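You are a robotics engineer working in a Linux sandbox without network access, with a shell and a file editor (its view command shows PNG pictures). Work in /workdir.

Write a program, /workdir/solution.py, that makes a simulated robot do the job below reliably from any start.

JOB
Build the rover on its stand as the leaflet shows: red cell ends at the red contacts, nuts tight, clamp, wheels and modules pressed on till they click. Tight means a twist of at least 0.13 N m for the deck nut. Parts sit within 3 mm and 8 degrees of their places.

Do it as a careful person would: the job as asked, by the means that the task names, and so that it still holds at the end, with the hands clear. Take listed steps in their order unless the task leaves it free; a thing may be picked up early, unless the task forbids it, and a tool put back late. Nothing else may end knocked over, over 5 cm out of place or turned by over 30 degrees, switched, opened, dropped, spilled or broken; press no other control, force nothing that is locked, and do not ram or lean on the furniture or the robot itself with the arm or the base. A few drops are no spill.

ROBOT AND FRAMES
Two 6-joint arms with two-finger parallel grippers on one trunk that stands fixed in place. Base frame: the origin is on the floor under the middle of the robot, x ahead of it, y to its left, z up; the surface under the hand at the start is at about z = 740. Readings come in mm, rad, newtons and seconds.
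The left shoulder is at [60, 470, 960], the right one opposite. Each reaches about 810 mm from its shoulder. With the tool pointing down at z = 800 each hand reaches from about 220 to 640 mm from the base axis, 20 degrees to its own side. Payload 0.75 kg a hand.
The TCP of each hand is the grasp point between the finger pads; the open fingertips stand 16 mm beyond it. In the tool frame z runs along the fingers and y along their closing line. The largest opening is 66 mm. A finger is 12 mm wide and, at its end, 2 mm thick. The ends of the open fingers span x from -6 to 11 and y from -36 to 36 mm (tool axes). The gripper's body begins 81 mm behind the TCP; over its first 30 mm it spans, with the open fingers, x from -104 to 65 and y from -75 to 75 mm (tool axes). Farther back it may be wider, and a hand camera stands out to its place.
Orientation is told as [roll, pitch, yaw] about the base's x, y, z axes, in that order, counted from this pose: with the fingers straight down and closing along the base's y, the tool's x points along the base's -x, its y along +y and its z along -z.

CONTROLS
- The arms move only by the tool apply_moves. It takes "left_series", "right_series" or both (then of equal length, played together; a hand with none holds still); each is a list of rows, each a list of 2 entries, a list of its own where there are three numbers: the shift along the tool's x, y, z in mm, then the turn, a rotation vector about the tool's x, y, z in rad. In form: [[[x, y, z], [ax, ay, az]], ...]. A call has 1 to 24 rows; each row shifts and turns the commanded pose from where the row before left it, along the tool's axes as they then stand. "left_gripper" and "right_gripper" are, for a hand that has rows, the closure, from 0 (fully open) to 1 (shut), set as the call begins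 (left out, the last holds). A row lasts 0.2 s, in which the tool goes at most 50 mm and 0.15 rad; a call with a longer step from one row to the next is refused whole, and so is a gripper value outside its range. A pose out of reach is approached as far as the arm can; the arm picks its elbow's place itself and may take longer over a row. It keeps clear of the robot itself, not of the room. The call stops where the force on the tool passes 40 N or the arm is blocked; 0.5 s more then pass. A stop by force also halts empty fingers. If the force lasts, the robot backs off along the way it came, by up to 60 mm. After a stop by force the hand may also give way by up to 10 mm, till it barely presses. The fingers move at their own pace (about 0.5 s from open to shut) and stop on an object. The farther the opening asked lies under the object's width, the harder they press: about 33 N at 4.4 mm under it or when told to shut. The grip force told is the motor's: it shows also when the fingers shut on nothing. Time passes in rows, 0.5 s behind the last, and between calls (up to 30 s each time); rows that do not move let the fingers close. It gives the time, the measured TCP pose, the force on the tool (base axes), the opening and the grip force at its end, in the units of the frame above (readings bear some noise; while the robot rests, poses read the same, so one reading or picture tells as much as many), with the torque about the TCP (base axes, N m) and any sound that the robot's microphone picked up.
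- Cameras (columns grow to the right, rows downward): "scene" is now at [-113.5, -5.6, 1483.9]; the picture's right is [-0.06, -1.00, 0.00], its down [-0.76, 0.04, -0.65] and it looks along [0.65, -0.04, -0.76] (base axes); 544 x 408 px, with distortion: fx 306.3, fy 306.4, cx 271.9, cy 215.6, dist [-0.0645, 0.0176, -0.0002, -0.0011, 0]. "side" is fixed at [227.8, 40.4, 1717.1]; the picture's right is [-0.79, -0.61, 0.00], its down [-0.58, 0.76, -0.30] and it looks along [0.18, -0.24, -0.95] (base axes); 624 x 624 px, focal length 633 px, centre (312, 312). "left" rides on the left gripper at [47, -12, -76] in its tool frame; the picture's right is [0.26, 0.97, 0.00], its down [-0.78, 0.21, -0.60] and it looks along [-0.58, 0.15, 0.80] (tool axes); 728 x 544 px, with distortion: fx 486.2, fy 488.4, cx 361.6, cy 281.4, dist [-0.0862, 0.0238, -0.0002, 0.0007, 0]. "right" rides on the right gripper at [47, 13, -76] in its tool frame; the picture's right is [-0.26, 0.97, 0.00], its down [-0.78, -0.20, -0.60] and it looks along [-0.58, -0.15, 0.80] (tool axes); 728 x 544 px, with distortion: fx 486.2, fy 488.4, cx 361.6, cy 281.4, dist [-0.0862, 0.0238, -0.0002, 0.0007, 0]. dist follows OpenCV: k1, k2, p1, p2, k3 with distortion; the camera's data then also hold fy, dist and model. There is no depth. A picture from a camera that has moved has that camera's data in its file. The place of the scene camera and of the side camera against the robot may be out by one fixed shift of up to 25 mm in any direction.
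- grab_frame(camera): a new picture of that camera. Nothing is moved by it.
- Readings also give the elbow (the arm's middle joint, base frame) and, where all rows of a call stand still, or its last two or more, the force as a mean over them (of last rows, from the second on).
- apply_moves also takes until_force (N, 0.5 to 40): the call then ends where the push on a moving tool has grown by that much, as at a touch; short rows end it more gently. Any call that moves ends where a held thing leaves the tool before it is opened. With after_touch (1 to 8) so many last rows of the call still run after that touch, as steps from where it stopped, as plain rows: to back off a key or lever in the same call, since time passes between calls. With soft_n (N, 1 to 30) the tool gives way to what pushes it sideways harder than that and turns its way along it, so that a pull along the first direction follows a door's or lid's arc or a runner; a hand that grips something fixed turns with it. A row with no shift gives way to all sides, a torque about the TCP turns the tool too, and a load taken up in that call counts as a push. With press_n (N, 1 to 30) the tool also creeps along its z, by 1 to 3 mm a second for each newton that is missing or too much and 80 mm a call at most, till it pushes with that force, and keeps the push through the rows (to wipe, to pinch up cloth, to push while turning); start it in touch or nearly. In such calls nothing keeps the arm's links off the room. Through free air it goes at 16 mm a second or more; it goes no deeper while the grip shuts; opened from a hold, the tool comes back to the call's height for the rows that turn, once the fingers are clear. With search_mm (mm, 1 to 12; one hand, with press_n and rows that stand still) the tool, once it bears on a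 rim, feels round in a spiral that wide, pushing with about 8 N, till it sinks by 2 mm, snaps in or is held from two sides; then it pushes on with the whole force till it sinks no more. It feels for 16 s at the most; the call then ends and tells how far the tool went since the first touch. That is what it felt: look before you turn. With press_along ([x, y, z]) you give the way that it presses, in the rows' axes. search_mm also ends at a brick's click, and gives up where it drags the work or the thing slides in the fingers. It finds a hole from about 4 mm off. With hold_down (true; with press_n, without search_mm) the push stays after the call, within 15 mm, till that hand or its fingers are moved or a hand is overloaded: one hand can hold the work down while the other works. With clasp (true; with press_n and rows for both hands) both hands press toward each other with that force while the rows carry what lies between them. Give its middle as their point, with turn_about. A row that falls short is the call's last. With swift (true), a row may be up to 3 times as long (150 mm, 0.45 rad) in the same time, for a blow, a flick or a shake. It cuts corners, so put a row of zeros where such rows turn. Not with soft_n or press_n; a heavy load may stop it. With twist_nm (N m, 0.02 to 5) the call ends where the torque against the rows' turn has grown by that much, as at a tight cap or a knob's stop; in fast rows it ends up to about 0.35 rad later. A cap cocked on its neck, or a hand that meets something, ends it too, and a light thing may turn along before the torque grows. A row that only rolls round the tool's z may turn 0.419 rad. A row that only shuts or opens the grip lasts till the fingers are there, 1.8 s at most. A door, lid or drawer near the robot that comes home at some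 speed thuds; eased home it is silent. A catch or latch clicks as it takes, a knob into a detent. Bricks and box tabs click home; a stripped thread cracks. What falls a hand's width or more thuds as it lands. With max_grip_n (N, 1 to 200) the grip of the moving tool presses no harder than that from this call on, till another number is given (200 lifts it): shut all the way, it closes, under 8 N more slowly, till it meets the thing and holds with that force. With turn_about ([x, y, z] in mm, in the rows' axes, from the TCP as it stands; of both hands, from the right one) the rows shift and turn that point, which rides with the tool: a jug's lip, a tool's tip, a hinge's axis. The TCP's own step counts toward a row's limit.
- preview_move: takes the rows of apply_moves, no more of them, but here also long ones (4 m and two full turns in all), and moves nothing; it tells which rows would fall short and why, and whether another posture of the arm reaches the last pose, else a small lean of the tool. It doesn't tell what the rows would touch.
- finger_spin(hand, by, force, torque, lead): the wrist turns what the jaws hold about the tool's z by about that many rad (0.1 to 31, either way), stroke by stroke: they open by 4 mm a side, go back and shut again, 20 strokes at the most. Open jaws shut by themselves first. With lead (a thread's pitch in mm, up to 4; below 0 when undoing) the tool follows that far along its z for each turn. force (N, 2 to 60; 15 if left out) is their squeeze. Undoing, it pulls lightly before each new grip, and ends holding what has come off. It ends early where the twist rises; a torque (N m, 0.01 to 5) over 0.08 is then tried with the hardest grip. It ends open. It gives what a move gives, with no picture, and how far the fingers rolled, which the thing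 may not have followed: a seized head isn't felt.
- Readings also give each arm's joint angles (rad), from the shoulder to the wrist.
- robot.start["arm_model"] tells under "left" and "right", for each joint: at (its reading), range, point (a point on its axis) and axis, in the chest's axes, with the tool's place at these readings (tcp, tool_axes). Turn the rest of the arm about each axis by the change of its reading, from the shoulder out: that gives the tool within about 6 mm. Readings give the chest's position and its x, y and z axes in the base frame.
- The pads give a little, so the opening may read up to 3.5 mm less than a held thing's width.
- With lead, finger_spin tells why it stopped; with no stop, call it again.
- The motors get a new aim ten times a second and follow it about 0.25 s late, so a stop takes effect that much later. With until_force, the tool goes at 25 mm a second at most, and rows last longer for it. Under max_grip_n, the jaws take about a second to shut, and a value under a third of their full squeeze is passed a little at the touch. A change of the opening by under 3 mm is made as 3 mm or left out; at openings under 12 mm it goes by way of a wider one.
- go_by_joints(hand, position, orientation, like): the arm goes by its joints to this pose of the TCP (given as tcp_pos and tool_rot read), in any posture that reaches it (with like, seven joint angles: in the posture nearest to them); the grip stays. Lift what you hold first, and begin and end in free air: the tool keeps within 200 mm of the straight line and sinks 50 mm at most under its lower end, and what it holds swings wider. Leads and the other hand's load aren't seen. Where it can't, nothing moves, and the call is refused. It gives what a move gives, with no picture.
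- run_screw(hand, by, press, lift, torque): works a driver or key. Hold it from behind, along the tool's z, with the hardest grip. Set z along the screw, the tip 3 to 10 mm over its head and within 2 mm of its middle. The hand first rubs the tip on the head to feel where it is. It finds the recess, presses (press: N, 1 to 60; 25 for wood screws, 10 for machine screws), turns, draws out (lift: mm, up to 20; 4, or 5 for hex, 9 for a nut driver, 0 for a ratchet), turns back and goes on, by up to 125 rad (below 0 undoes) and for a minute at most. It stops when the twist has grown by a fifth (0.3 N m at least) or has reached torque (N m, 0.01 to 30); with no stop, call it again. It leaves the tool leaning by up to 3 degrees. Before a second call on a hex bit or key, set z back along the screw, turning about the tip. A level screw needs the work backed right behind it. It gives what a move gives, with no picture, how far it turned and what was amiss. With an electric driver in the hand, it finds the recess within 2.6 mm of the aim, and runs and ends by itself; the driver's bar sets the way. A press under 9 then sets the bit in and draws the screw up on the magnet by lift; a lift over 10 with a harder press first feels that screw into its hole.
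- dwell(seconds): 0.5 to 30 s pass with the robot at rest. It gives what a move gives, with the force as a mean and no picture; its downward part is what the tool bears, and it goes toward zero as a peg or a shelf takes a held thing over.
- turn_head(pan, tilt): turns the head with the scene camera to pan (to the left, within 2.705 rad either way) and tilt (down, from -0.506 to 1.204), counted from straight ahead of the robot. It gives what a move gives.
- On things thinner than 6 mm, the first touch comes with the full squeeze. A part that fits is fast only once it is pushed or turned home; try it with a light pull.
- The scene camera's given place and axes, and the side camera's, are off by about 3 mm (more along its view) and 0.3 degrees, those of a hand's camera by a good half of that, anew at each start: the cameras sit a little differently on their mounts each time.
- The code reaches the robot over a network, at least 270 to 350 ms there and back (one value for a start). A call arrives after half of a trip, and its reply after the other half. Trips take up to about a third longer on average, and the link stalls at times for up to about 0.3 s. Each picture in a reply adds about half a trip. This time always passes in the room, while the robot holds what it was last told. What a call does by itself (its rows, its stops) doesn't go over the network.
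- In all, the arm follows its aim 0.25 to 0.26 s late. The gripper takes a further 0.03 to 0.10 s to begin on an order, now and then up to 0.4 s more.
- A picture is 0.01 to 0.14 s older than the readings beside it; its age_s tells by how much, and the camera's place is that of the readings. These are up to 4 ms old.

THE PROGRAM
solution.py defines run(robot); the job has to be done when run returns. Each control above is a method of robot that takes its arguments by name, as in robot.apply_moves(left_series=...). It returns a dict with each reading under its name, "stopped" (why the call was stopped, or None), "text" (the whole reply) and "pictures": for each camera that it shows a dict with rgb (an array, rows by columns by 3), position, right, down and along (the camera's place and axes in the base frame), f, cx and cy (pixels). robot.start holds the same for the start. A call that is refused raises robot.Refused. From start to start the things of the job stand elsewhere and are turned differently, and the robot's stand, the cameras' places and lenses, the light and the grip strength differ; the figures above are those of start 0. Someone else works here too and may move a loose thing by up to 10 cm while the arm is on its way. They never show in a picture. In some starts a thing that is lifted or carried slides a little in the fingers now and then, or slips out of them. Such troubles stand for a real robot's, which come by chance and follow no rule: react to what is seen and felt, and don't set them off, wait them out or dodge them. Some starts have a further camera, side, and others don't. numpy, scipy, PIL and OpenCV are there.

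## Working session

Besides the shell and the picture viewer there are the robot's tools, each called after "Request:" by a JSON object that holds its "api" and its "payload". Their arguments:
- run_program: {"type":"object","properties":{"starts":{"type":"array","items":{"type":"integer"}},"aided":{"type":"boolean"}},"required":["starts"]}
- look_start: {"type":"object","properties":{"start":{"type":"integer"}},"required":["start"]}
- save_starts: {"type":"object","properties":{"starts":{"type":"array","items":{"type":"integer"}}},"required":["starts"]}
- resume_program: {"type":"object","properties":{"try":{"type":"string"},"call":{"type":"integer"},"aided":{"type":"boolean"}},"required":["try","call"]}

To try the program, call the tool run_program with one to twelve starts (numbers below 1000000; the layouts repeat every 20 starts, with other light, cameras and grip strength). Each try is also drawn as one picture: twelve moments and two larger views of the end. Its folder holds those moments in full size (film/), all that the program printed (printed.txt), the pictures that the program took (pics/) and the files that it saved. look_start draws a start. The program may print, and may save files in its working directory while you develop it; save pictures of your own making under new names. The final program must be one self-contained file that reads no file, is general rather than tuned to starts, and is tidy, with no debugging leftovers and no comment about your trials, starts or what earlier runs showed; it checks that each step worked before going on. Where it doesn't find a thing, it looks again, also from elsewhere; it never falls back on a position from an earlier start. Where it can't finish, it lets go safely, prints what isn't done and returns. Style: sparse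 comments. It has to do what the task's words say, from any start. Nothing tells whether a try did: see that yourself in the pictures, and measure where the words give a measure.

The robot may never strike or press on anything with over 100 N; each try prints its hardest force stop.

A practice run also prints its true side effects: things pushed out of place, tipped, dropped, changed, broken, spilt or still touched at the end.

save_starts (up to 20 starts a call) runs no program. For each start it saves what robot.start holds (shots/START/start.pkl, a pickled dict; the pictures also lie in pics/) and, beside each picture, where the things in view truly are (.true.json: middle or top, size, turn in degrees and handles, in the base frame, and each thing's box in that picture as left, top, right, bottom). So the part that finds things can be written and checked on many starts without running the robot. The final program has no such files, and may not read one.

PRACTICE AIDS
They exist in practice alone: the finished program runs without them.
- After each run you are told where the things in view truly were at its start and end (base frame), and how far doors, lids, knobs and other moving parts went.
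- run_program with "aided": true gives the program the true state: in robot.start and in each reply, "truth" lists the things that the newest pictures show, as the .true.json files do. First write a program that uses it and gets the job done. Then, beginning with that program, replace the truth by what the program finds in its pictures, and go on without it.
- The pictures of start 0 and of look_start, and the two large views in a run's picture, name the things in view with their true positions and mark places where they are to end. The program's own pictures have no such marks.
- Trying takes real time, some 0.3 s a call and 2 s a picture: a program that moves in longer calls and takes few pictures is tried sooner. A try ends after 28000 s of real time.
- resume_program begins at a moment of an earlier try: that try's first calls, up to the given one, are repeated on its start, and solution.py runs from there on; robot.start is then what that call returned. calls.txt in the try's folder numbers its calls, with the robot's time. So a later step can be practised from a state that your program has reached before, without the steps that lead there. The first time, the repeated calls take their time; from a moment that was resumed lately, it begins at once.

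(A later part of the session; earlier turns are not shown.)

```bash
cd /workdir && cat src/d_arm.py src/f_world.py
```

```text
# ---------------------------------------------------------------- arms

UPPER_ARM, CRANK = np.hypot(60, 300), np.arctan2(60, 300)
FOREARM, HAND, STRETCH, WIDEST = 300., 199.7, 592., 66.
LOW = np.array([-2.4, -1.5, .2, -2.6, .22, -2.95])
HIGH = np.array([2.4, 1.215, 2.6, 2.6, 2.15, 2.95])
STIFFNESS = np.array([250., 280., 220., 65., 75., 65.])
SAG = np.array([0, .0026, .0023, .005, .005, 0])
IDLE_PLAY = np.array([.0025, .001, .0005, .003, .004, .004])
SHIFT_NOISE, TURN_NOISE = .3, .0025
LEVER = np.array([550., 550., 350., 200., 200., 60.])
STILL = [[0., 0., 0.], [0., 0., 0.]]


class Arm:
    """One arm in terms of its own readings.

    Friction lets each joint rest anywhere in a band around its command. The middle and the width of that band
    are learnt while the arm moves, and commands are led ahead by them.
    """

    def __init__(self, rig, side):
        self.rig, self.side, self.name = rig, side, 'left' if side > 0 else 'right'
        self.shoulder = np.array([60., 470. * side, 960.])
        self.signs = np.array([-side, 1, 1, -side, 1, -side])
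        self.band = np.repeat([0., 1.], 6)
        self.doubt = np.diag(np.repeat([.003, .2], 6)) ** 2
        self.aim = self.q = self.width = self.torque = self.force = None
        self.lost, self.lean, self.played = True, None, 0

    def links(self, q):
        """Tool pose, and a point and the axis of each joint."""
        waist = rz(q[0])
        fore = waist @ ry(q[1] + q[2])
        rolled = fore @ rz(q[3])
        R = rolled @ ry(q[4]) @ rz(q[5])
        elbow = self.shoulder + waist @ ry(q[1] + CRANK)[:, 2] * UPPER_ARM
        wrist = elbow + fore[:, 2] * FOREARM
        return (pose(wrist + R[:, 2] * HAND, R), np.array([self.shoulder] * 2 + [elbow] + [wrist] * 3),
                np.array([EZ, waist[:, 1], waist[:, 1], fore[:, 2], rolled[:, 1], R[:, 2]]))

    def tool(self, q):
        return self.links(q)[0]

    def jacobian(self, q, point=None):
        T, points, axes = self.links(q)
        return np.c_[np.cross(axes, (T[:3, 3] if point is None else point) - points), axes].T

    def weight_torque(self, q):
        T, points, axes = self.links(q)
        middles = np.array([points[1:3].mean(0), points[2:4].mean(0), T[:3, 3] - 110 * T[:3, 2]])
        carried = np.array([[0, 0, 0], [1, 1, 1], [0, 1, 1], [0, 0, 1], [0, 0, 1], [0, 0, 0]]) * [7.8, 5.9, 8.8]
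        return np.einsum('jm,jmi,ji->j', carried, np.cross(middles - points[:, None], -EZ), axes) / 1000

    def joints(self, T):
        """Joint angles for tool poses, and how far the wrist then is from the shoulder."""
        w = T[..., :3, 3] - T[..., :3, 2] * HAND - self.shoulder
        far = norm(w)
        bend = np.arccos(np.clip((far ** 2 - UPPER_ARM ** 2 - FOREARM ** 2) / (2 * UPPER_ARM * FOREARM), -1, 1))
        q1 = np.arctan2(w[..., 1], w[..., 0])
        q2 = np.arctan2(norm(w[..., :2]), w[..., 2]) - CRANK - np.arctan2(
            FOREARM * np.sin(bend), UPPER_ARM + FOREARM * np.cos(bend))
        pitch = q2 + bend + CRANK
        out, across = np.stack([np.cos(q1), np.sin(q1), 0 * q1], -1), np.stack([-np.sin(q1), np.cos(q1), 0 * q1], -1)
        c, s = np.cos(pitch)[..., None], np.sin(pitch)[..., None]
        M = np.stack([out * c - EZ * s, across, out * s + EZ * c], -2) @ T[..., :3, :3]
        return np.stack([q1, q2, bend + CRANK, np.arctan2(M[..., 1, 2], M[..., 0, 2]),
                         np.arccos(np.clip(M[..., 2, 2], -1, 1)), np.arctan2(M[..., 2, 1], -M[..., 2, 0])], -1), far

    def read(self, reply):
        def get(key):
            return np.array(reply[self.name + '_' + key], float)
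        q = get('joint angles')[[0, 1, 3, 4, 5, 6]] * self.signs
        T, J = self.tool(q), self.jacobian(q)
        told = Rotation.from_euler('xyz', get('tool_rot')).as_matrix() @ DOWN
        miss = np.r_[get('tcp_pos') - T[:3, 3], rotvec(told @ T[:3, :3].T)]
        trust = J.T / np.repeat([.1, .0007], 3) ** 2
        self.q = q + np.linalg.solve(trust @ J + np.eye(6) / .0006 ** 2, trust @ miss)
        self.force, self.width = get('force'), float(get('gripper_width'))
        self.torque = J.T @ np.r_[self.force / 1000, get('moment')]

    def play(self, q, band=None):
        """How far the joints sag from their commands, and the half widths of their bands."""
        band = self.band if band is None else band
        load = self.weight_torque(q)
        return load * SAG + band[..., :6], (np.abs(load) * .0021 + IDLE_PLAY) * band[..., 6:]

    def order_for(self, q, way=0):
        """The command that brings the joints to q when they move in the given ways (0: keeps them there)."""
        sag, half = self.play(q)
        return q - sag + way * half

    def scatter(self, shift, turn):
        """Covariance of the joints for a scatter of the tool's pose."""
        back = np.linalg.inv(self.jacobian(self.q))
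        return back @ spread(shift, turn) @ back.T

    def learn(self, before, turned):
        sag, half = self.play(self.q)
        moved, off = self.q - before, self.q - self.command - sag
        travel = np.abs(moved) @ LEVER
        self.doubt[:6, :6] += np.diag(IDLE_PLAY + half / 3) ** 2 * min(.06 + travel / 400, .4) ** 2
        self.doubt[:6, :6] += self.scatter(.05, TURN_NOISE * 1.3 * turned)
        self.doubt[6:, 6:] += np.eye(6) * (.01 + min(travel / 4000, .05)) ** 2
        slid = (np.abs(moved) > .0016) & (moved * off < .3 * half * np.abs(moved))
        way = np.where(slid, np.sign(moved), -np.sign(off))
        used = slid | (np.abs(off) > half)
        H = np.c_[np.eye(6), np.diag(-way * half / self.band[6:])][used]
        noise = (self.scatter(SHIFT_NOISE, 0) + np.eye(6) * .0006 ** 2)[used][:, used]
        gain = self.doubt @ H.T @ np.linalg.inv(H @ self.doubt @ H.T + noise)
        self.band += gain @ (off + way * half)[used]
        self.doubt -= gain @ H @ self.doubt
        self.band[6:] = np.clip(self.band[6:], .4, 1.8)

    @property
    def command(self):
        return self.joints(self.aim)[0]

    @property
    def lag(self):
        return np.abs(self.command - self.order_for(self.q)).max()

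    @property
    def astray(self):
        return self.lost or self.lag > .06

    def resume(self):
        """Sets the command anew, as it drifts from the sum of the rows; in free air only."""
        self.band[:6], self.doubt = 0, block_diag(spread(.003, .003), self.doubt[6:, 6:])
        order = self.order_for(self.q)
        self.aim, self.lost, self.played = self.tool(order), False, 0
        self.rig.call('go_by_joints', hand=self.name, position=self.aim[:3, 3].tolist(),
                      orientation=Rotation.from_matrix(self.aim[:3, :3] @ DOWN).as_euler('xyz').tolist(),
                      like=np.insert(order * self.signs, 2, 0).tolist())

    def rows(self, orders, pace):
        """Rows of apply_moves that lead through the given commands, each with the pose commanded at its end."""
        rows, aim, q = [], self.aim, self.command
        for goal in orders:
            goal = np.clip(goal, LOW - .06, HIGH + [.1, .004, .1, .1, .04, .08])
            whole, count = change(aim, self.tool(goal)), 1
            straight = norm(whole[3:]) < 1e-5 and norm(whole[:3]) < 40
            while True:
                poses = [aim @ step(whole * f) if straight else self.tool(q + (goal - q) * f)
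                         for f in np.linspace(0, 1, count + 1)]
                steps = np.array([change(a, b) for a, b in zip(poses, poses[1:])])
                over = max(norm(steps[:, :3]).max() / pace, norm(steps[:, 3:]).max() / .145)
                if over <= 1:
                    break
                count = max(count + 1, int(count * over))
            for T in poses[1:]:
                d = change(aim, T)
                d = np.r_[d[:3].round(1), d[3:].round(3) * (not straight)]
                aim = aim @ step(d)
                rows.append(([d[:3].tolist(), d[3:].tolist()], aim))
            q = goal
        return rows

    def play_rows(self, rows, wait=0, width=None, **options):
        """Plays rows; first, the fingers may be given so many rows to take up a width."""
        self.played += len(rows)
        rows, self.lean = [(STILL, self.aim)] * wait + rows, None
        if width is not None:
            options[self.name + '_gripper'] = float(np.clip(1 - width / WIDEST, 0, 1))
        for first in range(0, len(rows), 24):
            series, aims = zip(*rows[first:first + 24])
            reply = self.rig.call('apply_moves', **{self.name + '_series': list(series)}, **options)
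            self.aim = aims[-1]
            if reply['stopped']:
                self.aim, self.lost = self.tool(self.q), True
                raise Stopped(reply['stopped'])

    def send(self, orders, pace=40., **options):
        self.play_rows(self.rows(orders, pace), **options)

    def slide(self, path, pace=40., **options):
        """Moves the joints along a path, making up for their friction."""
        before = [self.q, *path]
        orders = [self.order_for(b, np.clip((b - a) * 250, -1, 1)) for a, b in zip(before, path)]
        self.send(orders, pace, **options)

    def nudge(self, q, point, weights, free, force):
        """Makes a small move to q. The weights (base axes) tell which errors count at a point of the tool.

        Aims scatter, and more so when they turn. So commands are tried on the friction model first.
        With a force, the command then leans on so that the point pushes with it. The model learns from the move
        if free(shift of the point) tells that nothing was touched.
        """
        rng, before = np.random.default_rng(0), self.q
        J, wanted = self.jacobian(before, apply(self.tool(before), point)), q - before
        sag, half = self.play(before, rng.multivariate_normal(self.band, self.doubt, 24))
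        kept = self.aim if self.lean is None else self.tool(self.command - self.lean)
        led = self.tool(self.order_for(before + wanted, np.clip(wanted * 400, -1, 1)))
        options = []
        for turned, aim in enumerate((shifted(kept, J[:3] @ wanted), led)):
            order = self.joints(aim)[0]
            back = np.linalg.inv(self.jacobian(order))
            noise = rng.normal(size=(24, 6)) * np.repeat([SHIFT_NOISE, TURN_NOISE * 1.4 * turned], 3)
            rest, d = order + sag + (noise - noise.mean(0)) @ back.T, np.zeros(3)
            for width in (2.5, 1.2, .5, .2):
                tries = d + rng.normal(size=(200, 3)) * width * np.linspace(0, 1, 200)[:, None] ** .3
                middle = rest + (tries @ back[:, :3].T)[:, None]
                miss = (np.clip(before, middle - half, middle + half) - before - wanted) @ (weights @ J).T
                cost = (miss ** 2).sum(2).mean(1) + .002 * (tries ** 2).sum(1)
                d = tries[cost.argmin()]
            options.append((cost.min() + .06 * turned, turned, shifted(aim, d)))
        _, turned, aim = min(options, key=lambda o: o[0])
        lean = J[:3].T @ force / 1000 / STIFFNESS
        self.send([self.joints(aim)[0] + lean], 2.5)
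        self.lean = lean if lean.any() else None
        if free(J[:3] @ (self.q - before)):
            self.learn(before, turned)

    def ease(self, force=0 * EZ, **options):
        """Stops pushing, but for a force."""
        self.send([self.order_for(self.q) + self.jacobian(self.q)[:3].T @ force / 1000 / STIFFNESS], 4., **options)

    def open_to(self, width, wait=3, **options):
        self.play_rows([], wait, width, **options)


class Rig:
    """The robot, with the latest readings of both arms and the catches heard to take (1) or to let go (-1)."""

    def __init__(self, robot):
        self.robot, self.catches = robot, []
        self.arms = Arm(self, 1), Arm(self, -1)
        for arm in self.arms:
            arm.read(robot.start)

    def ask(self, control, **arguments):
        try:
            reply = getattr(self.robot, control)(**arguments)
        except self.robot.Refused as why:
            raise Trouble(f'{control} was refused: {why}')
        heard = reply['text'].lower().partition('heard:')[2].partition('\n')[0]
        self.catches += [-1 if sound == 'pop' else 1 for sound in re.findall('snap|click|pop', heard)]
        return reply

    def call(self, control, **arguments):
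        reply = self.ask(control, **arguments)
        for arm in self.arms:
            arm.read(reply)
        return reply

    def picture(self, camera):
        return self.ask('grab_frame', camera=camera)['pictures'][camera]


# ---------------------------------------------------------------- what is known of the bench

FINGER_HULLS = ([(x, y, 19.5) for x in (-3, 7.5) for y in (0, 2)] + [(x, y, -45) for x in (-17, 19.5) for y in (3, 32)],
                [(x, y, z) for x, z in ((18, -31), (41.5, -64), (-20, -62), (-15, -31)) for y in (3, 40)])


class Hand:
    """An arm as it truly stands in the station's frame.

    A Kalman filter learns from the arm's pictures where its base stands, how its camera is mounted, and how its
    joints differ from their readings: by an offset, by the load and by the angle. The rest is a passing error.
    Where the fingers meet is learnt from the parts that they hold.
    """
    BASE, PASSING, MOUNT, OFFSET, LOAD, GAIN = range(6)
    MIDDLE = np.array([0, .8, 1, 0, 1.3, 0])
    REST = spread(.15, .0008)

    def __init__(self, arm, picture, base):
        self.arm, self.side, self.base = arm, arm.side, base
        self.told_mount = inv(arm.tool(arm.q)) @ View(picture).T
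        self.errors, self.seen_at, self.meetings, self.centre = np.zeros((6, 6)), arm.q, [0.], ORIGIN
        self.cov = block_diag(spread([15, 15, 6], [.008, .008, .03]), self.REST, spread([1.2, 1.2, 1.8], .003),
                              spread(.02, .045), spread(.002, .002), spread(.002, .002))
        self.load = self.grip = self.first_grip = self.pinch = self.anchor = None
        self.idle = arm.joints(pose([270, 440 * arm.side, 1030], DOWN))[0]

    def bend(self, q):
        e = self.errors
        return e[self.OFFSET] + e[self.LOAD] * self.arm.weight_torque(q) + e[self.GAIN] * (q - self.MIDDLE)

    def tool(self, q=None):
        q = self.arm.q if q is None else q
        return self.base @ self.arm.tool(q + self.bend(q)) @ step(self.errors[self.PASSING]) @ self.centre

    @property
    def mount(self):
        return inv(self.centre) @ self.told_mount @ step(self.errors[self.MOUNT])

    def joints(self, T):
        ideal = self.arm.joints(inv(self.base) @ T @ inv(step(self.errors[self.PASSING]) @ self.centre))[0]
        return ideal - self.bend(ideal - self.bend(ideal))

    def recentre(self, aside):
        self.meetings.append(self.centre[1, 3] + aside)
        self.centre = pose(np.median(self.meetings) * EY)

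    @property
    def shoulder(self):
        return apply(self.base, self.arm.shoulder)

    @property
    def held(self):
        return self.tool() @ self.grip

    def view(self, picture):
        view = View(picture)
        q = self.arm.q = self.arm.joints(view.T @ inv(self.told_mount))[0]
        keep = np.exp(-np.abs(q - self.seen_at) @ LEVER / 150)
        fade = np.repeat([1, keep, 1, 1, 1, 1], 6)
        self.errors[self.PASSING] *= keep
        self.cov *= np.outer(fade, fade)
        self.cov[6:12, 6:12] += (1.1 - keep ** 2) * self.REST
        view.T, self.seen_at = self.tool() @ self.mount, q
        for hull, side in itertools.product(FINGER_HULLS, BOTH):
            P = (np.array(hull) + [0, self.arm.width / 2, 0]) * [1, side, 1]
            P = (P[:, None, None] + (P[:, None] - P[:, None, None]) * np.linspace(0, 1, 8)[:, None]).reshape(-1, 3)
            outline_ = cv2.convexHull(np.clip(view.pixel(apply(inv(self.mount), P)), -9000, 9000).astype(np.int32))
            cv2.fillConvexPoly(view.free, outline_, 0)
            cv2.polylines(view.free, [outline_], True, 0, 14)
        return view

    def effects(self):
        """How each error moves the station as the camera sees it."""
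        q, tool = self.arm.q, self.tool()
        J = adjoint(self.base) @ self.arm.jacobian(q + self.bend(q), np.zeros(3))
        return -np.hstack([np.eye(6), adjoint(tool), adjoint(tool @ self.mount), J,
                           J * self.arm.weight_torque(q), J * (q - self.MIDDLE)])

    def doubt(self):
        H = self.effects()
        return H @ self.cov @ H.T

    def learn(self, view, station, info):
        H, S = self.effects(), self.doubt()
        gain, camera = self.cov @ H.T @ np.linalg.inv(S), inv(station) @ view.T
        self.cov -= gain @ (S - np.linalg.inv(np.linalg.inv(S) + info)) @ gain.T
        for _ in range(3):
            self.errors += (gain @ change(np.eye(4), self.tool() @ self.mount @ inv(camera))).reshape(6, 6)
            self.base, self.errors[self.BASE] = step(self.errors[self.BASE]) @ self.base, 0
        view.T = self.tool() @ self.mount

    def drift(self):
        """The level motion of the table against the station since the anchor (joint angles, camera pose) was set."""
        now, then = self.tool(self.anchor[0]) @ self.mount, self.anchor[1]
        turn = rz(heading((now @ inv(then))[:, 0]))
        return pose((now[:3, 3] - turn @ then[:3, 3]) * [1, 1, 0], turn)

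    def unsettle(self, shift):
        """Allows for the station having slid."""
        self.cov[:6, :6] += sliding(shift, 200)


@lru_cache(maxsize=60)
def heights(shape, placed):
    """Lowest corner and cells of a placed shape's height map, at 1 mm."""
    T = np.frombuffer(placed).reshape(4, 4)
    P, scene = apply(T, shape.hull), Scene([(shape, T)])
    low = np.maximum(np.floor(P[:, :2].min(0)), Relief.CORNER).astype(int)
    size = np.maximum(np.minimum(np.ceil(P[:, :2].max(0)) + 1, Relief.CORNER + Relief.SIZE).astype(int) - low, 1)
    cells, eye = np.c_[np.indices(size).reshape(2, -1).T + low, np.zeros(size.prod())], np.array([0, 0, 1e6])
    z = []
    for chunk in np.array_split(unit(cells - eye), 1 + len(cells) // 8000):
        reach, which, _ = scene.cast(eye, chunk)
        z.append(np.where(which >= 0, eye[2] + reach * chunk[:, 2], TABLE_Z))
    return low - Relief.CORNER, np.concatenate(z).reshape(size).astype(np.float32)


class Relief:
    """The height of the highest thing over each spot of the bench, and within some distances of it."""
    CORNER, SIZE = np.array([-380, -600]), np.array([720, 1200])
    WIDENED = (0, 1, 3, 6, 11, 17)

    def __init__(self, bodies):
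        z = np.full(self.SIZE, TABLE_Z, np.float32)
        for shape, T in bodies:
            (i, j), patch = heights(shape, T.tobytes())
            window = z[i:i + patch.shape[0], j:j + patch.shape[1]]
            np.maximum(window, patch[:window.shape[0], :window.shape[1]], out=window)
        layers = [z]
        for r in np.diff(self.WIDENED):
            layers.append(cv2.dilate(layers[-1], (norm(np.indices((2 * r + 1,) * 2).T - r) < r + .3).astype(np.uint8)))
        self.layers = np.array(layers)

    def under(self, P, layer=0):
        i, j = (np.clip((P[..., k] - self.CORNER[k] + .5).astype(int), 0, self.SIZE[k] - 1) for k in (0, 1))
        return self.layers[layer, i, j]

    def dropped(self, shape, T):
        P = apply(T, shape.points)
        return shifted(T, EZ * (self.under(P) - P[:, 2]).max())


class Part:
    def __init__(self, kind, T, views=()):
        self.kind, self.T, self.views = kind, T, list(views)
        self.merit = self.weight = 0.
        self.seat = None

    @property
    def body(self):
        return self.kind.shape, self.T


def world_spread(T, shift, turn):
    """Covariance, in a pose's own axes, of shifts and turns along the station's axes."""
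    A = adjoint(pose(R=T[:3, :3].T))
    return A @ spread(shift, turn) @ A.T


class Finder:
    """Finds loose parts in pictures: by colour, then by colour patterns, then by edges."""
    CELL, LEAST, FAINT = 4, .2, .09

    def __init__(self):
        self.table, self.depth = ORIGIN, 150
        self.mat, self.ground = Relief([(MAT, ORIGIN)]), Relief([(STATION, ORIGIN)])

    @property
    def fixed(self):
        return [(MAT, ORIGIN), (TABLE, self.table), (STAND, ORIGIN)]

    def dropped(self, kind, T):
        """Where a part comes to lie: on the rover if its middle is over it, else on the mat."""
        return (self.ground if self.ground.under(T[:3, 3]) > self.mat.under(T[:3, 3]) else self.mat).dropped(kind.shape, T)

    def prepare(self, view, bodies):
        """Evens out a picture's light, and notes how well the known things explain it."""
        size = view.free.shape[1] // self.CELL, view.free.shape[0] // self.CELL
        uv = np.indices(size).T.reshape(-1, 2) * self.CELL + (self.CELL - 1) / 2
        scene, rays = Scene(self.fixed + bodies), view.rays(uv)
        reach, which, normal = scene.cast(view.T[:3, 3], rays)
        expected = tones(shaded(scene, which, normal)).reshape(*size[::-1], 3)
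        seen = tones(cv2.resize(view.rgb, size, interpolation=cv2.INTER_AREA))
        view.spots = (view.T[:3, 3] + rays * reach[:, None]).reshape(expected.shape).astype(np.float32)
        x, y, z = np.moveaxis(apply(inv(self.table), view.spots), -1, 0)
        inside = ((x > -198) | (np.abs(z) < 1)) & (np.abs(y) < 455) & (x < np.where(y < -250, 195, self.depth))
        view.inside = inside & view.shows(uv).reshape(inside.shape)
        plain = view.inside & (normal[:, 2] > .9).reshape(inside.shape) & (expected[..., 0] > 4.3)
        light = np.median((seen - expected)[plain], 0) * np.ones_like(seen) if plain.any() else 0 * seen
        for blur in (40, 14):
            weight = (plain * np.exp(-2 * misfit(seen - light, expected)))[..., None].astype(np.float32)
            smooth = cv2.GaussianBlur(np.dstack([(seen - expected - light) * weight, weight]), (0, 0), blur)
            light = light + smooth[..., :3] / (smooth[..., 3:] + .02)
        gain = np.exp(-light @ np.linalg.inv(TONES).T).astype(np.float32)
        view.gain, view.coarse = gain, tones(cv2.resize(view.rgb, size, interpolation=cv2.INTER_AREA) * gain)
        near = [np.roll(expected, shift, axis) for shift in (-1, 0, 1) for axis in (0, 1)]
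        odd = (np.min([misfit(view.coarse, e, .045, .3, .09) for e in near], 0) * view.inside).astype(np.float32)
        view.unexplained = cv2.morphologyEx(np.minimum(odd, 2.5), cv2.MORPH_OPEN, np.ones((3, 3)))

    def explain(self, view, part):
        uv = view.project(apply(part.T, part.kind.shape.hull)) / self.CELL
        hull = cv2.convexHull(np.clip(uv, -999, 999).astype(np.int32))
        cv2.fillConvexPoly(view.unexplained, hull, 0)
        cv2.polylines(view.unexplained, [hull], True, 0, 3)

    def evidence(self, view, P, expected):
        """How much better the given tones explain a picture at some points than the known things do."""
        uv = view.project(P)
        small = (uv + .5) / self.CELL - .5
        gain = sample(view.gain, small)
        unlike = unlikeness(tones(sample(view.rgb, uv) * gain), expected, 240 * gain)
        return np.maximum(sample(view.unexplained, small) - unlike, -.8) * view.shows(uv)

    def hints(self, kind, view):
        """Strengths and places of the patches that have a kind's colour."""
        like = np.min([unlikeness(view.coarse, np.array(kind.colour) * f, 240 * view.gain) for f in (1, .6)], 0)
        gain = np.maximum(view.unexplained - like, -.3) * view.inside
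        width = kind.girth * view.focal[0] / self.CELL / max(view.T[2, 3], 100)
        gain = cv2.GaussianBlur(gain.astype(np.float32), (0, 0), width * .3)
        peaks = (gain == cv2.dilate(gain, np.ones((int(width) | 1,) * 2))) & (gain > .2) & view.inside
        P = view.spots[peaks]
        up = view.T[:3, 3] - P
        return zip(gain[peaks], P + up / up[:, 2:] * min(kind.girth * .6, 18))

    def guesses(self, kind, view, place):
        """The resting poses near a place whose colours suit a picture best."""
        eye, found = view.T[:3, 3], []
        grid = np.c_[np.indices((5, 5)).reshape(2, -1).T - 2, np.zeros(25)] * kind.size
        leans = [np.eye(3)]
        for out, edge in ((EX, MAT_X[1]), (-EX, -MAT_X[0]), (EY, MAT_Y), (-EY, MAT_Y)):
            if -6 < place @ out - edge < kind.size + 4:
                leans += [rotation(np.cross(EZ, out) * a) for a in (.35, .7) if a * kind.girth < 18]
        for (n, rest), lean in itertools.product(enumerate(kind.rests), leans):
            for yaw in np.arange(1 if kind.round and abs(rest[2]) > .99 else 24) * PI / 12:
                if n and lean[2, 2] < 1 and kind.rests[n][2] < .99:
                    break
                T = pose(place, lean @ rz(yaw) @ swing(rest, EZ))
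                for _ in range(2):
                    T = self.dropped(kind, T)
                    T = pose(eye + (place - eye) * (T[2, 3] - eye[2]) / (place[2] - eye[2]), T[:3, :3])
                P, expected, area = skin(kind.shape, T, eye, 13)
                shift = np.zeros(3)
                for pitch in (.35, .12, .04)[:2 + (kind.size > 40)]:
                    score = self.evidence(view, P + (shift + grid * pitch)[:, None], expected).sum(1) * area
                    shift = shift + grid[score.argmax()] * pitch
                found.append((score.max() * (1 - .05 * n), n, shifted(T, shift)))
        found.sort(key=lambda f: -f[0])
        chosen = []
        for score, n, T in found:
            if score > .6 * found[0][0] and all(kind.off(T, other)[1] > .33 for _, other in chosen):
                if sum(m == n for m, _ in chosen) < 3:
                    chosen.append((n, self.dropped(kind, T)))
        return chosen[:6]

    def settle(self, kind, T, views, bodies, shift=3., turn=.15):
        """Fits a lying part; one that may lie flat is taken to."""
        others = self.fixed + bodies
        loose = Fit(kind.shape, T, spread(shift, turn), views, others, most=400)
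        flat = kind.levelled(loose.T)
        sunk = self.dropped(kind, flat)
        lies = abs(sunk[2, 3] - flat[2, 3]) < 3 + 3 * (len(views) == 1)
        if lies:
            eye = views[-1].T[:3, 3]
            flat[:3, 3] = eye + (flat[:3, 3] - eye) * (sunk[2, 3] - eye[2]) / (flat[2, 3] - eye[2])
        tight = Fit(kind.shape, flat, world_spread(flat, [1.5, 1.5, .15 if lies else 2], [.003, .003, .1]), views,
                    others, most=400)
        return tight if tight.score > .9 * loose.score - 3 else loose

    def showing(self, kind, T, views, most=3):
        """The views that show a pose best, from different sides."""
        P = apply(T, kind.shape.hull)
        worth = {v: v.shows(v.project(P)).mean() ** 2 / norm(v.T[:3, 3] - T[:3, 3]) for v in views
                 if v.shows(v.project(P)).mean() > .4}
        chosen = []
        while worth and len(chosen) < most:
            chosen.append(max(worth, key=worth.get))
            sight = chosen[-1].T[:3, 3] - T[:3, 3]
            worth = {v: w * min(1, angle(v.T[:3, 3] - T[:3, 3], sight) / .4) for v, w in worth.items() if v not in chosen}
        return chosen[::-1]

    def rate(self, kind, fit, views):
        """A part as fitted, with how well its edges and colours agree with the pictures."""
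        skins = [skin(kind.shape, fit.T, v.T[:3, 3], 24) for v in views]
        gains = [self.evidence(v, P, expected) for v, (P, expected, _) in zip(views, skins)]
        part, gain = Part(kind, fit.T, views), np.concatenate(gains)
        part.merit = fit.share * np.clip(gain.sum() / max(np.count_nonzero(gain), 1), 0, 1.5) * (fit.count > 20)
        part.weight = fit.share ** 2 * sum(g.sum() * s[2] for g, s in zip(gains, skins)) / len(views) * (fit.count > 20)
        return part

    def identify(self, kind, view, place, views, bodies):
        """The likeliest part of a kind near a place."""
        best, used = Part(kind, pose(place)), []
        while view not in used and len(used) < 2:
            used.append(view)
            for n, T in self.guesses(kind, view, place):
                chosen = self.showing(kind, T, views) or [view]
                part = self.rate(kind, self.settle(kind, T, chosen, bodies), chosen)
                part.weight *= 1 - .05 * n
                best = max(best, part, key=lambda p: p.weight)
            if best.merit > self.LEAST:
                place = apply(best.T, (kind.shape.hull.min(0) + kind.shape.hull.max(0)) / 2)
                view = ([v for v in best.views if v not in used] or [view])[-1]
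        return best

    def search(self, kind, count, views, bodies, least, tries=5):
        """Up to so many parts of a kind that the known things don't account for."""
        hints = sorted([(s, P, v) for v in views for s, P in self.hints(kind, v)], key=lambda h: -h[0])
        tried, found, parts = [], [], []
        known = [Part(kind, T) for shape, T in bodies if shape is kind.shape]
        for strength, place, view in hints:
            sure = [p for p in found if p.merit > .6]
            if len(sure) >= count or len(tried) >= count + tries:
                break
            if all(norm(place - p.T[:3, 3]) > kind.size + 3 for p in sure + known) and sum(norm(place - p) < 14 for p in tried) < 2:
                tried.append(place)
                found.append(self.identify(kind, view, place, views, bodies))
        for part in sorted([p for p in found if p.merit > least], key=lambda p: -p.merit):
            if len(parts) < count and all(norm(part.T[:3, 3] - p.T[:3, 3]) > .9 * kind.girth for p in parts + known):
                parts.append(part)
                for view in views:
                    self.explain(view, part)
        return parts
```

```bash
cd /workdir && cat exp/dev.py exp/r1.py build.py o.sh tmp/nuts.py sub.py; cat show.py | head -80
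```

```text
import os, pickle, time, traceback, json
np.set_printoptions(precision=2, suppress=True, linewidth=220)
_T0 = time.time(); _OUT = open('out.txt', 'w') if 'runs' in os.getcwd() else None; _N = [0, 0]
def note(*a): print('%3d' % _N[0], *a, file=_OUT, flush=True)
_NAMED = {k: v for k, v in globals().items() if isinstance(v, (Kind, Shape))}
_NAMED.update({k + '.shape': v.shape for k, v in _NAMED.items() if isinstance(v, Kind)})
class _P(pickle.Pickler):
    def persistent_id(self, o):
        if isinstance(o, _Spy): return 'robot'
        if isinstance(o, Finder): return 'finder'
        if isinstance(o, type) and o.__name__ in globals(): return 'class ' + o.__name__
        for k, v in _NAMED.items():
            if v is o: return k
class _U(pickle.Unpickler):
    def persistent_load(self, k):
        if k == 'robot': return self.robot
        if k == 'finder': return Finder()
        return globals()[k[6:]] if k.startswith('class ') else _NAMED[k]
class _Spy:
    def __init__(self, robot): self.r = robot; self.start = robot.start; self.Refused = robot.Refused; self.truth = None
    def __getattr__(self, name):
        def f(**k):
            r = getattr(self.r, name)(**k); _N[0] += 1
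            if name == 'grab_frame': self.truth = r.get('truth')
            if r.get('stopped') or 'heard' in r['text']: note('  >>', name, r.get('stopped'), [l for l in r['text'].splitlines() if 'heard' in l])
            odd = [l for l in r['text'].splitlines() if re.search('short|measured|reach|could|block', l)]
            if odd and not r.get('stopped'): note('  ?>', odd)
            return r
        return f
def save(w, S, tag):
    w._relief = (None, None); w._table = w.finder.table
    with open('state_%s.pkl' % tag, 'wb') as f: _P(f).dump((w, S, _N[0]))
    note('== saved', tag, 'call', _N[0], 'real %.0f' % (time.time() - _T0), 'cpu %.0f' % time.process_time())
_look = Bench.look
def _logged(self, hand, first=False):
    v = _look(self, hand, first); f = v.__dict__.pop('fit')
    if self.parts or f[0].share < .45: note('    look', *['%d %.2f' % (g.count, g.share) for g in f], change(ORIGIN, self.chassis.T) * [1, 1, 1, 1e3, 1e3, 1e3])
    v.call = _N[0]
    with open('views.log', 'ab') as o: pickle.dump(dict(call=_N[0], hand=hand.arm.name, T=v.T, tool=hand.tool(), width=hand.arm.width, load=hand.load and (hand.load.kind.name, hand.held), parts=[(p.kind.name, p.T, bool(p.seat)) for p in self.parts if p is not hand.load], truth=self.rig.robot.truth, base=hand.base, chassis=self.chassis.T, mount=hand.mount), o)
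    return v
Bench.look = _logged
def session(robot, cls):
    spy = _Spy(robot); cfg = json.load(open('/workdir/exp/cfg.json'))
    if cfg.get('resume'):
        u = _U(open('/workdir/runs/%s/state_%s.pkl' % tuple(cfg['resume']), 'rb')); u.robot = spy; w, S, _N[0] = u.load()
        w.finder.table = getattr(w, '_table', ORIGIN)
        w.finder.ground = Relief([(MAT, ORIGIN)] + w.bodies(*[p for p in w.parts if not p.seat]))
        for h in w.hands:
            if not hasattr(h, 'centre'): h.centre, h.meetings = ORIGIN, [0.]; h.anchor = h.anchor[0], h.anchor[1] @ h.mount
        w.stuck = False
        for old, new in zip(S, seats()):
            if not hasattr(old, 'idle'): old.idle, old.strokes = [0.], 0
            for k in ('entry', 'tip', 'push', 'slant', 'inside'): setattr(old, k, getattr(new, k))
    else:
        w = cls(Rig(spy)); S = w.seats; w.begin()
        for p in w.parts: note(p.kind.name, '%.2f' % p.merit, p.T[:3, 3], p.T[2, :3])
        note('missing', [k.name for k in w.missing()]); save(w, S, 's')
    return w, cfg
def flip_test(w, kind):
    part = min([p for p in w.parts if p.kind is kind], key=lambda p: abs(p.T[0, 3] + 50))
    for up in (-1, 1):
        def now(): return min([p for p in w.parts if p.kind is kind], key=lambda p: norm(p.T[:3, 3] - now.at))
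        now.at = part.T[:3, 3]
        def one():
            p = now(); relief = w.relief(p)
            goal = [T for spot in parking_spots(relief, kind, [w.hands[1].shoulder]) for T in laid(relief, kind, spot, [rx(PI * (up < 0))])][0]
            m = w.plan(p, goal)
            if not m: raise Trouble('no plan')
            w.pick(p, m); now.at = m.end[:3, 3]; w.set_down(m.hand, m.end); note('FLIP', p.T[:3, 3], p.T[2, :3])
        note('FLIPPED', up, w.persist(one, lambda: now().T[2, 2] * up > .9)); part = now()


def run(robot):
    try:
        w, cfg = session(robot, Builder); S = w.seats
        if int(os.getcwd().split('start')[-1]) in cfg.get('flip', []): return flip_test(w, NUT)
        for i in cfg.get('steps', range(20)):
            if i == 0 and w.overreach():
                note('overreach', w.overreach()); w.persist(w.draw_near, lambda: not w.overreach()); w.parts = []; w.survey(); save(w, S, 'h')
            if i < 0: continue
            try: w.fill(S[i]); w.audit()
            except Trouble as e:
                note('GAVE UP', e)
                if not cfg.get('goon'): break
            save(w, S, i)
        note('offset', w.offset(), 'centres', [h.centre[1, 3] for h in w.hands]); w.finish(); note('left', [s.kind.name for s in S if not s.done])
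    except Exception: note(traceback.format_exc())
import glob,sys
def source(extra=()):
    return ''.join(open(f).read() for f in sorted(glob.glob('/workdir/src/*.py'))+list(extra))
if __name__=='__main__':
    open('/workdir/solution.py','w').write(source(sys.argv[1:]).rstrip()+'\n')
#!/bin/sh
# o.sh RUN [extra grep -v patterns]
r=$1; shift
d=/workdir/runs/$r; [ -d $d ] || d=$(ls -d $d* | head -1)
cat $d/out.txt | grep -v -e review -e sides -e "   look" "$@" | sed 's/np.float64//g; s/array//g; s/  */ /g' | cut -c1-${W:-200}
import re,glob,sys
for d in sorted(glob.glob('/workdir/runs/%s*'%sys.argv[1])):
    if len(sys.argv)>2 and d.split('start')[1] not in sys.argv[2:]: continue
    print('==',d.split('/')[-1]); line=''; n=0
    for l in open(d+'/out.txt'):
        w=l.split()
        if len(w)<2: continue
        nums=lambda s:[float(x) for x in re.findall(r'-?\d+\.\d*',s)]
        if w[1]=='stroke' and w[2]=='plan':
            if line: print(line)
            n+=1
            line='%s %s n%s tilt%.1f|'%(w[0],w[3][0],w[4],__import__('math').acos(min(1,-nums(l)[-1])))
        elif w[1]=='gauge': v=nums(l); line+=' G%.2f(%.1f %.1f %.1f)'%tuple(v[:4])
        elif w[1]=='stroke':
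            v=nums(l); line+=' %s%d'%('' if w[3]=='8' else 'f',round(v[3]*100))+('!' if sum(x*x for x in v[:3])>9 else '')
        elif line and (w[1]=='TROUBLE' or w[1]=='DONE' or w[1]=='>>'):
            line+=' '+' '.join(w[1:5])[:22]; print(line[:230]); line=''
        if n>7: break
def sub(f,a,b):
    f='/workdir/'+f; s=open(f).read(); assert s.count(a)==1,(f,a,s.count(a)); open(f,'w').write(s.replace(a,b))
def swap(f,start,end,new):
    f='/workdir/'+f; s=open(f).read(); i=s.index(start); j=s.index(end,i+1) if end else len(s); open(f,'w').write(s[:i]+new+s[j:])
"""show.py RUN call... [-z zoom] [-r radius] [-n (no overlay too)] [-a at kind]"""
from lib import *
import argparse
KINDS={k.name:k for k in KIT}
def logs(run):
    d=sorted(glob.glob('/workdir/runs/%s*'%run))[0]; out={}
    with open(d+'/views.log','rb') as f:
        while True:
            try: r=pickle.load(f)
            except EOFError: break
            out[r['call']]=r
    pics=sorted(p for p in glob.glob(d+'/pics/*.png') if not os.path.basename(p).startswith('000') and ('left' in p or 'right' in p))
    pics.sort(key=lambda p:int(os.path.basename(p).split('_')[0]))
    skip=max(range(len(pics)-len(out)+1),key=lambda k:(sum(r['hand'] in os.path.basename(p) for r,p in zip(out.values(),pics[k:])),k))
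    for r,p in zip(out.values(),pics[skip:]): r['pic']=p
    return out
def view_of(r):
    j=json.load(open(r['pic'][:-4]+'.json')); j['rgb']=cv2.imread(r['pic'])[...,::-1]
    v=View(j); v.T=r['T']; v.raw=j['rgb']
    for hull, side in itertools.product(FINGER_HULLS, BOTH):
        P = (np.array(hull) + [0, r['width'] / 2, 0]) * [1, side, 1]
        P = (P[:, None, None] + (P[:, None] - P[:, None, None]) * np.linspace(0, 1, 8)[:, None]).reshape(-1, 3)
        o = cv2.convexHull(np.clip(v.pixel(apply(inv(r['mount']), P)), -9000, 9000).astype(np.int32))
        cv2.fillConvexPoly(v.free, o, 0); cv2.polylines(v.free, [o], True, 0, 14)
    return v
def bodies_of(r): return [(KINDS[n].shape,T) for n,T,_ in r['parts']]
def state(run,tag):
    import lib
    g=lib.__dict__
    if '_U' not in g:
        keep=g['note']; exec(open('/workdir/exp/dev.py').read(),g); g['note']=lambda *a:print(*a) if g.get('LOUD') else None
    u=g['_U'](open(sorted(glob.glob('/workdir/runs/%s*'%run))[0]+'/state_%s.pkl'%tag,'rb')); u.robot=None
    g.setdefault('Worker',g['Builder']); w,S,n=u.load(); w.chassis.kind=BODY; w.finder.table=getattr(w,'_table',ORIGIN); w.seats=S
    return w,S,n
if __name__=='__main__':
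    a=argparse.ArgumentParser(); a.add_argument('run'); a.add_argument('calls',type=int,nargs='+'); a.add_argument('-z',type=float,default=1); a.add_argument('-r',type=int,default=0)
    a.add_argument('-n',action='store_true'); a.add_argument('-p',action='store_true'); a.add_argument('-c',type=int,default=2); a.add_argument('-g',type=float,default=1); a.add_argument('-a',type=float,nargs=3); a=a.parse_args()
    L=logs(a.run); ims=[]
    for c in a.calls:
        r=L[c]; v=view_of(r); B=[(MAT,ORIGIN),(CHASSIS,r.get('chassis',ORIGIN))]+([(KINDS[r['load'][0]].shape,r['load'][1])] if r['load'] else [])
        B+=[b for b in bodies_of(r) if norm(v.project(b[1][:3,3])-v.middle)<600 and apply(inv(v.T),b[1][:3,3])[2]>30]
        crop=(np.array(a.a) if a.a else apply(r['tool'],[3,0,12]),a.r) if a.r else None
        if a.n or a.p: ims.append(draw(v,[],scale=a.z,img=v.raw,crop=crop,gain=a.g))
        if not a.p: ims.append(draw(v,B,scale=a.z,img=v.raw,crop=crop,gain=a.g,cols=[(0,255,255),(0,255,255),(255,0,255) if r['load'] else (0,255,0)]+[(0,255,0)]*30))
    mont(ims,'/workdir/tmp/m.png',a.c,1)
```

```bash
cd /workdir && W=150 ./o.sh 035_start307 | awk '$1>=480 && $1<=640' | head -150
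```

```text
480 to 4.7 2.1 6.19 [-0.12 -0.68 0. ] [ 4.1 -6.5 -2.5]
481 to 4.7 2.1 5.87 [-0.08 -0.86 0. ] [ 0.9 0.2 -1.9]
482 to 4.4 2.1 6.13 [-0.1 -0.68 0. ] [-1.1 0. 0.8]
483 load 692 0.52 0.52 [ 0.02 0. 0. 0.54 0.28 -0.6 ] [ 0.01 0.01 -0. 0.83 0.26 -0.83]
484 to 4.8 2.1 4.62 [-0.04 -0.76 0. ] [0.5 0.7 1.1]
485 to 1.6 0.0 3.85 [-0.21 -0.86 0. ] [-0.9 1.5 1. ]
486 to 0.9 1.5 0.40 [-0.17 -0.99 0. ] [ 0.9 -2.1 0.7]
488 load 688 0.52 0.52 [ 0.02 -0. 0. 0.57 0.59 -0.93] [ 0.01 0. -0. 0.87 0.58 -1.23]
488 seated False ((2.2077833114893153), ([-0.95, -0.39, 0. ])) [ 1.1 -1.5 -0.8]
489 to -0.3 0.0 -0.19 [-0.18 -1.4 0. ] [ 2.5 -2.8 3.1]
491 load 691 0.52 0.52 [ 0.03 -0.02 -0.01 1.61 -4.01 -0.97] [ 0.05 0. -0.02 2.49 -5.09 -1.5 ]
491 seated False ((0.14930503667520156), ([-1.05, 0.82, 0. ])) [ 1. -0.1 -0.7]
495 inspect (900, (0.53), ([-0.81, 0.75, 0.07, -0.64, 1.25, -1.11])) (900, (0.53), ([-0.82, 0.77, 0.09, -0.89, 0.98, -0.98]))
495 DONE deck
495 == saved 11 call 495 real 734 cpu 93
500 mark 31 0.52 [ 0.69 -0.77 0. ]
500 plan nut right True ((0.4097926556193315), 0) 0.0 [-0.34 0. -0.94] [ 0.33 0.09 -0.94] [ 72.97 -33.84 73.9 ] [ 6.52 0. 10.27]
509 at grasp [-0.43 -0.03 -0.06 -0. -0. 0. ] [ 0.6 -0.1 1.3]
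510 width 20.9 21.8
514 mark 16 0.55 [-0.16 -0.08 -0. ]
514 load 68 0.45 0.45 [-0.6 0.01 -0.27 -0.14 0.71 -0.05] [-0.75 -0.01 -0.07 -0.4 4.2 -0.14]
516 to 8.0 0.0 8.96 [-0.16 1.06 0. ] [-2.4 -2.9 1.9]
517 mark 0 0.00 [0. 0. 0.]
517 load 68 0.50 0.48 [-0.61 -0.08 -0.23 0.02 -1.59 0.01] [ -1.2 -0.12 0.76 -0.78 -20.37 -0.29]
518 to 5.5 0.0 4.94 [-0.94 0.58 0. ] [2. 1.6 1.3]
519 to 3.2 0.0 2.86 [-0.9 0.48 0. ] [-3.7 -3.6 0.7]
520 to 1.0 0.0 1.93 [ 0.39 -0. 0. ] [-2.6 -2.4 0.6]
521 to -0.3 0.0 -0.79 [-0.38 0.41 0. ] [-3.3 -3.8 0.2]
522 mark 0 0.00 [0. 0. 0.]
522 load 69 0.45 0.46 [-1.06 -0.07 -0.53 0.11 -1.85 0.04] [ -1.36 -0.08 -0.1 -0.52 -41.17 -0.19]
522 seated False ((-0.13956213748323876), ([-1.66, 1.51, 0. ])) [-3.3 -3.8 0.2]
523 to -1.1 0.0 -1.67 [-2.08 2.1 0. ] [-4.3 -4.5 1.7]
524 to -2.7 1.5 -1.68 [-2.12 2.12 0. ] [-1.9 -2. -2.4]
525 to -2.7 3.0 -1.73 [-2.02 2.11 0. ] [-1.3 0.4 2.8]
526 to -2.7 4.5 -1.67 [-2.09 1.94 0. ] [-2.3 -0.2 2.3]
527 mark 0 0.00 [0. 0. 0.]
527 load 69 0.46 0.44 [-1.1 -0.06 -0.51 0.16 -2.07 0.06] [ -1.48 -0.06 0.06 -0.63 -37.39 -0.23]
527 seated False ((-1.1163622036443712), ([-1.71, 1.63, 0. ])) [-2.3 -0.2 2.3]
529 mark 0 0.00 [0. 0. 0.]
529 load 69 0.49 0.49 [-1.09 -0.05 -0.49 0.14 -0.71 0.05] [ -1.47 -0.07 0.08 -0.26 -32.7 -0.09]
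530 to 3.2 0.0 3.59 [1.59 0.4 0. ] [-1.4 -1.3 -1.6]
531 to 1.0 0.0 -0.37 [-0.25 -0.49 0. ] [4.8 4.6 0.8]
532 to -0.3 0.0 -0.24 [ 0.02 -0.24 0. ] [ 3.5 2.6 -1.1]
533 mark 0 0.00 [0. 0. 0.]
533 load 69 0.49 0.49 [-1.1 -0.04 -0.51 0.18 -1.38 0.07] [ -1.42 -0.04 -0.04 -0.25 -26.77 -0.09]
533 seated False ((0.36774006032815976), ([ 0.74, -1.04, 0. ])) [ 3.5 2.6 -1.1]
537 inspect (87, (0.02), ([ 0.15, 0. , -0. , -0.02, 0.25, 0. ])) (85, (0.06), ([ 0.89, 0.9 , 0.22, -6.24, -1.17, -0. ]))
540 inspect (101, (0.0), ([-0. , -0.01, 0. , 0.04, 0.01, -0. ])) (96, (0.05), ([ -2.6 , 0.67, -0.48, -4.26, -10.04, -0.01]))
542 inspect (92, (0.01), ([-0.07, 0.16, 0.01, -0.29, -0.08, 0. ])) (92, (0.03), ([-0.44, 0.51, 0.04, -2.83, -0.69, 0. ]))
544 TROUBLE the nut was not where it should be 
546 mark 31 0.41 [0.02 0.39 0. ]
546 plan nut
546 plan nut right True ((0.3045550680922588), 0) 0.0 [-0.28 0.04 -0.96] [ 0.09 0.33 -0.94] [ 74.41 -35.67 73.9 ] [ 6.52 0. 10.27]
557 at grasp [ 0.38 0.47 -0.4 -0.01 -0. -0. ] [ 1.1 0.3 -0.3]
558 width 20.6 21.8
561 mark 11 0.19 [ 0.02 -0.1 -0. ]
561 load 60 0.38 0.50 [ 0.4 -0. 0.39 -0.28 3.19 -0.1 ] [-0.35 -0.31 2.35 0.47 51.63 0.15]
563 to 8.0 0.0 7.58 [-1.32 -0.43 0. ] [0.8 0.2 0.7]
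564 mark 0 0.00 [0. 0. 0.]
564 load 68 0.54 0.56 [ 0.37 0.01 0.34 -0.14 2.09 -0.05] [ 0.26 -0.02 0.54 -0.11 21.83 -0.04]
565 to 5.5 0.0 3.30 [-1.79 -1.26 0. ] [-2. -2.2 0.9]
566 to 3.2 0.0 4.06 [0.47 0.16 0. ] [-3.7 -2.7 0.1]
567 to 1.0 0.0 2.07 [0.05 0.21 0. ] [-4.4 -4. 0.4]
568 to -0.3 0.0 0.34 [0.22 0.1 0. ] [-4.3 -3.7 0.9]
569 mark 0 0.00 [0. 0. 0.]
569 load 63 0.53 0.55 [ 0.38 -0. 0.32 -0.04 1.63 -0.01] [ 0.34 -0.02 0.4 0.33 19.64 0.12]
569 seated False ((0.9354986841964461), ([ 0.88, -0.1 , 0. ])) [-4.3 -3.7 0.9]
573 inspect (88, (0.05), ([ 0.11, 0.09, -0.01, -0.15, 0.18, -0. ])) (89, (0.09), ([ 0.05, 1.92, 1.33, 29.19, -5.91, 0.14]))
575 inspect (95, (0.0), ([-0.01, -0.02, 0. , -0.01, 0. , -0. ])) (95, (0.06), ([-0. , 2.5 , -0.51, -4.65, 1.75, -0.01]))
578 inspect (95, (0.02), ([-0.2 , 0.09, -0.01, -0.11, -0.35, 0. ])) (95, (0.04), ([-0.61, 0.59, -0.1 , -0.51, -0.48, -0. ]))
```

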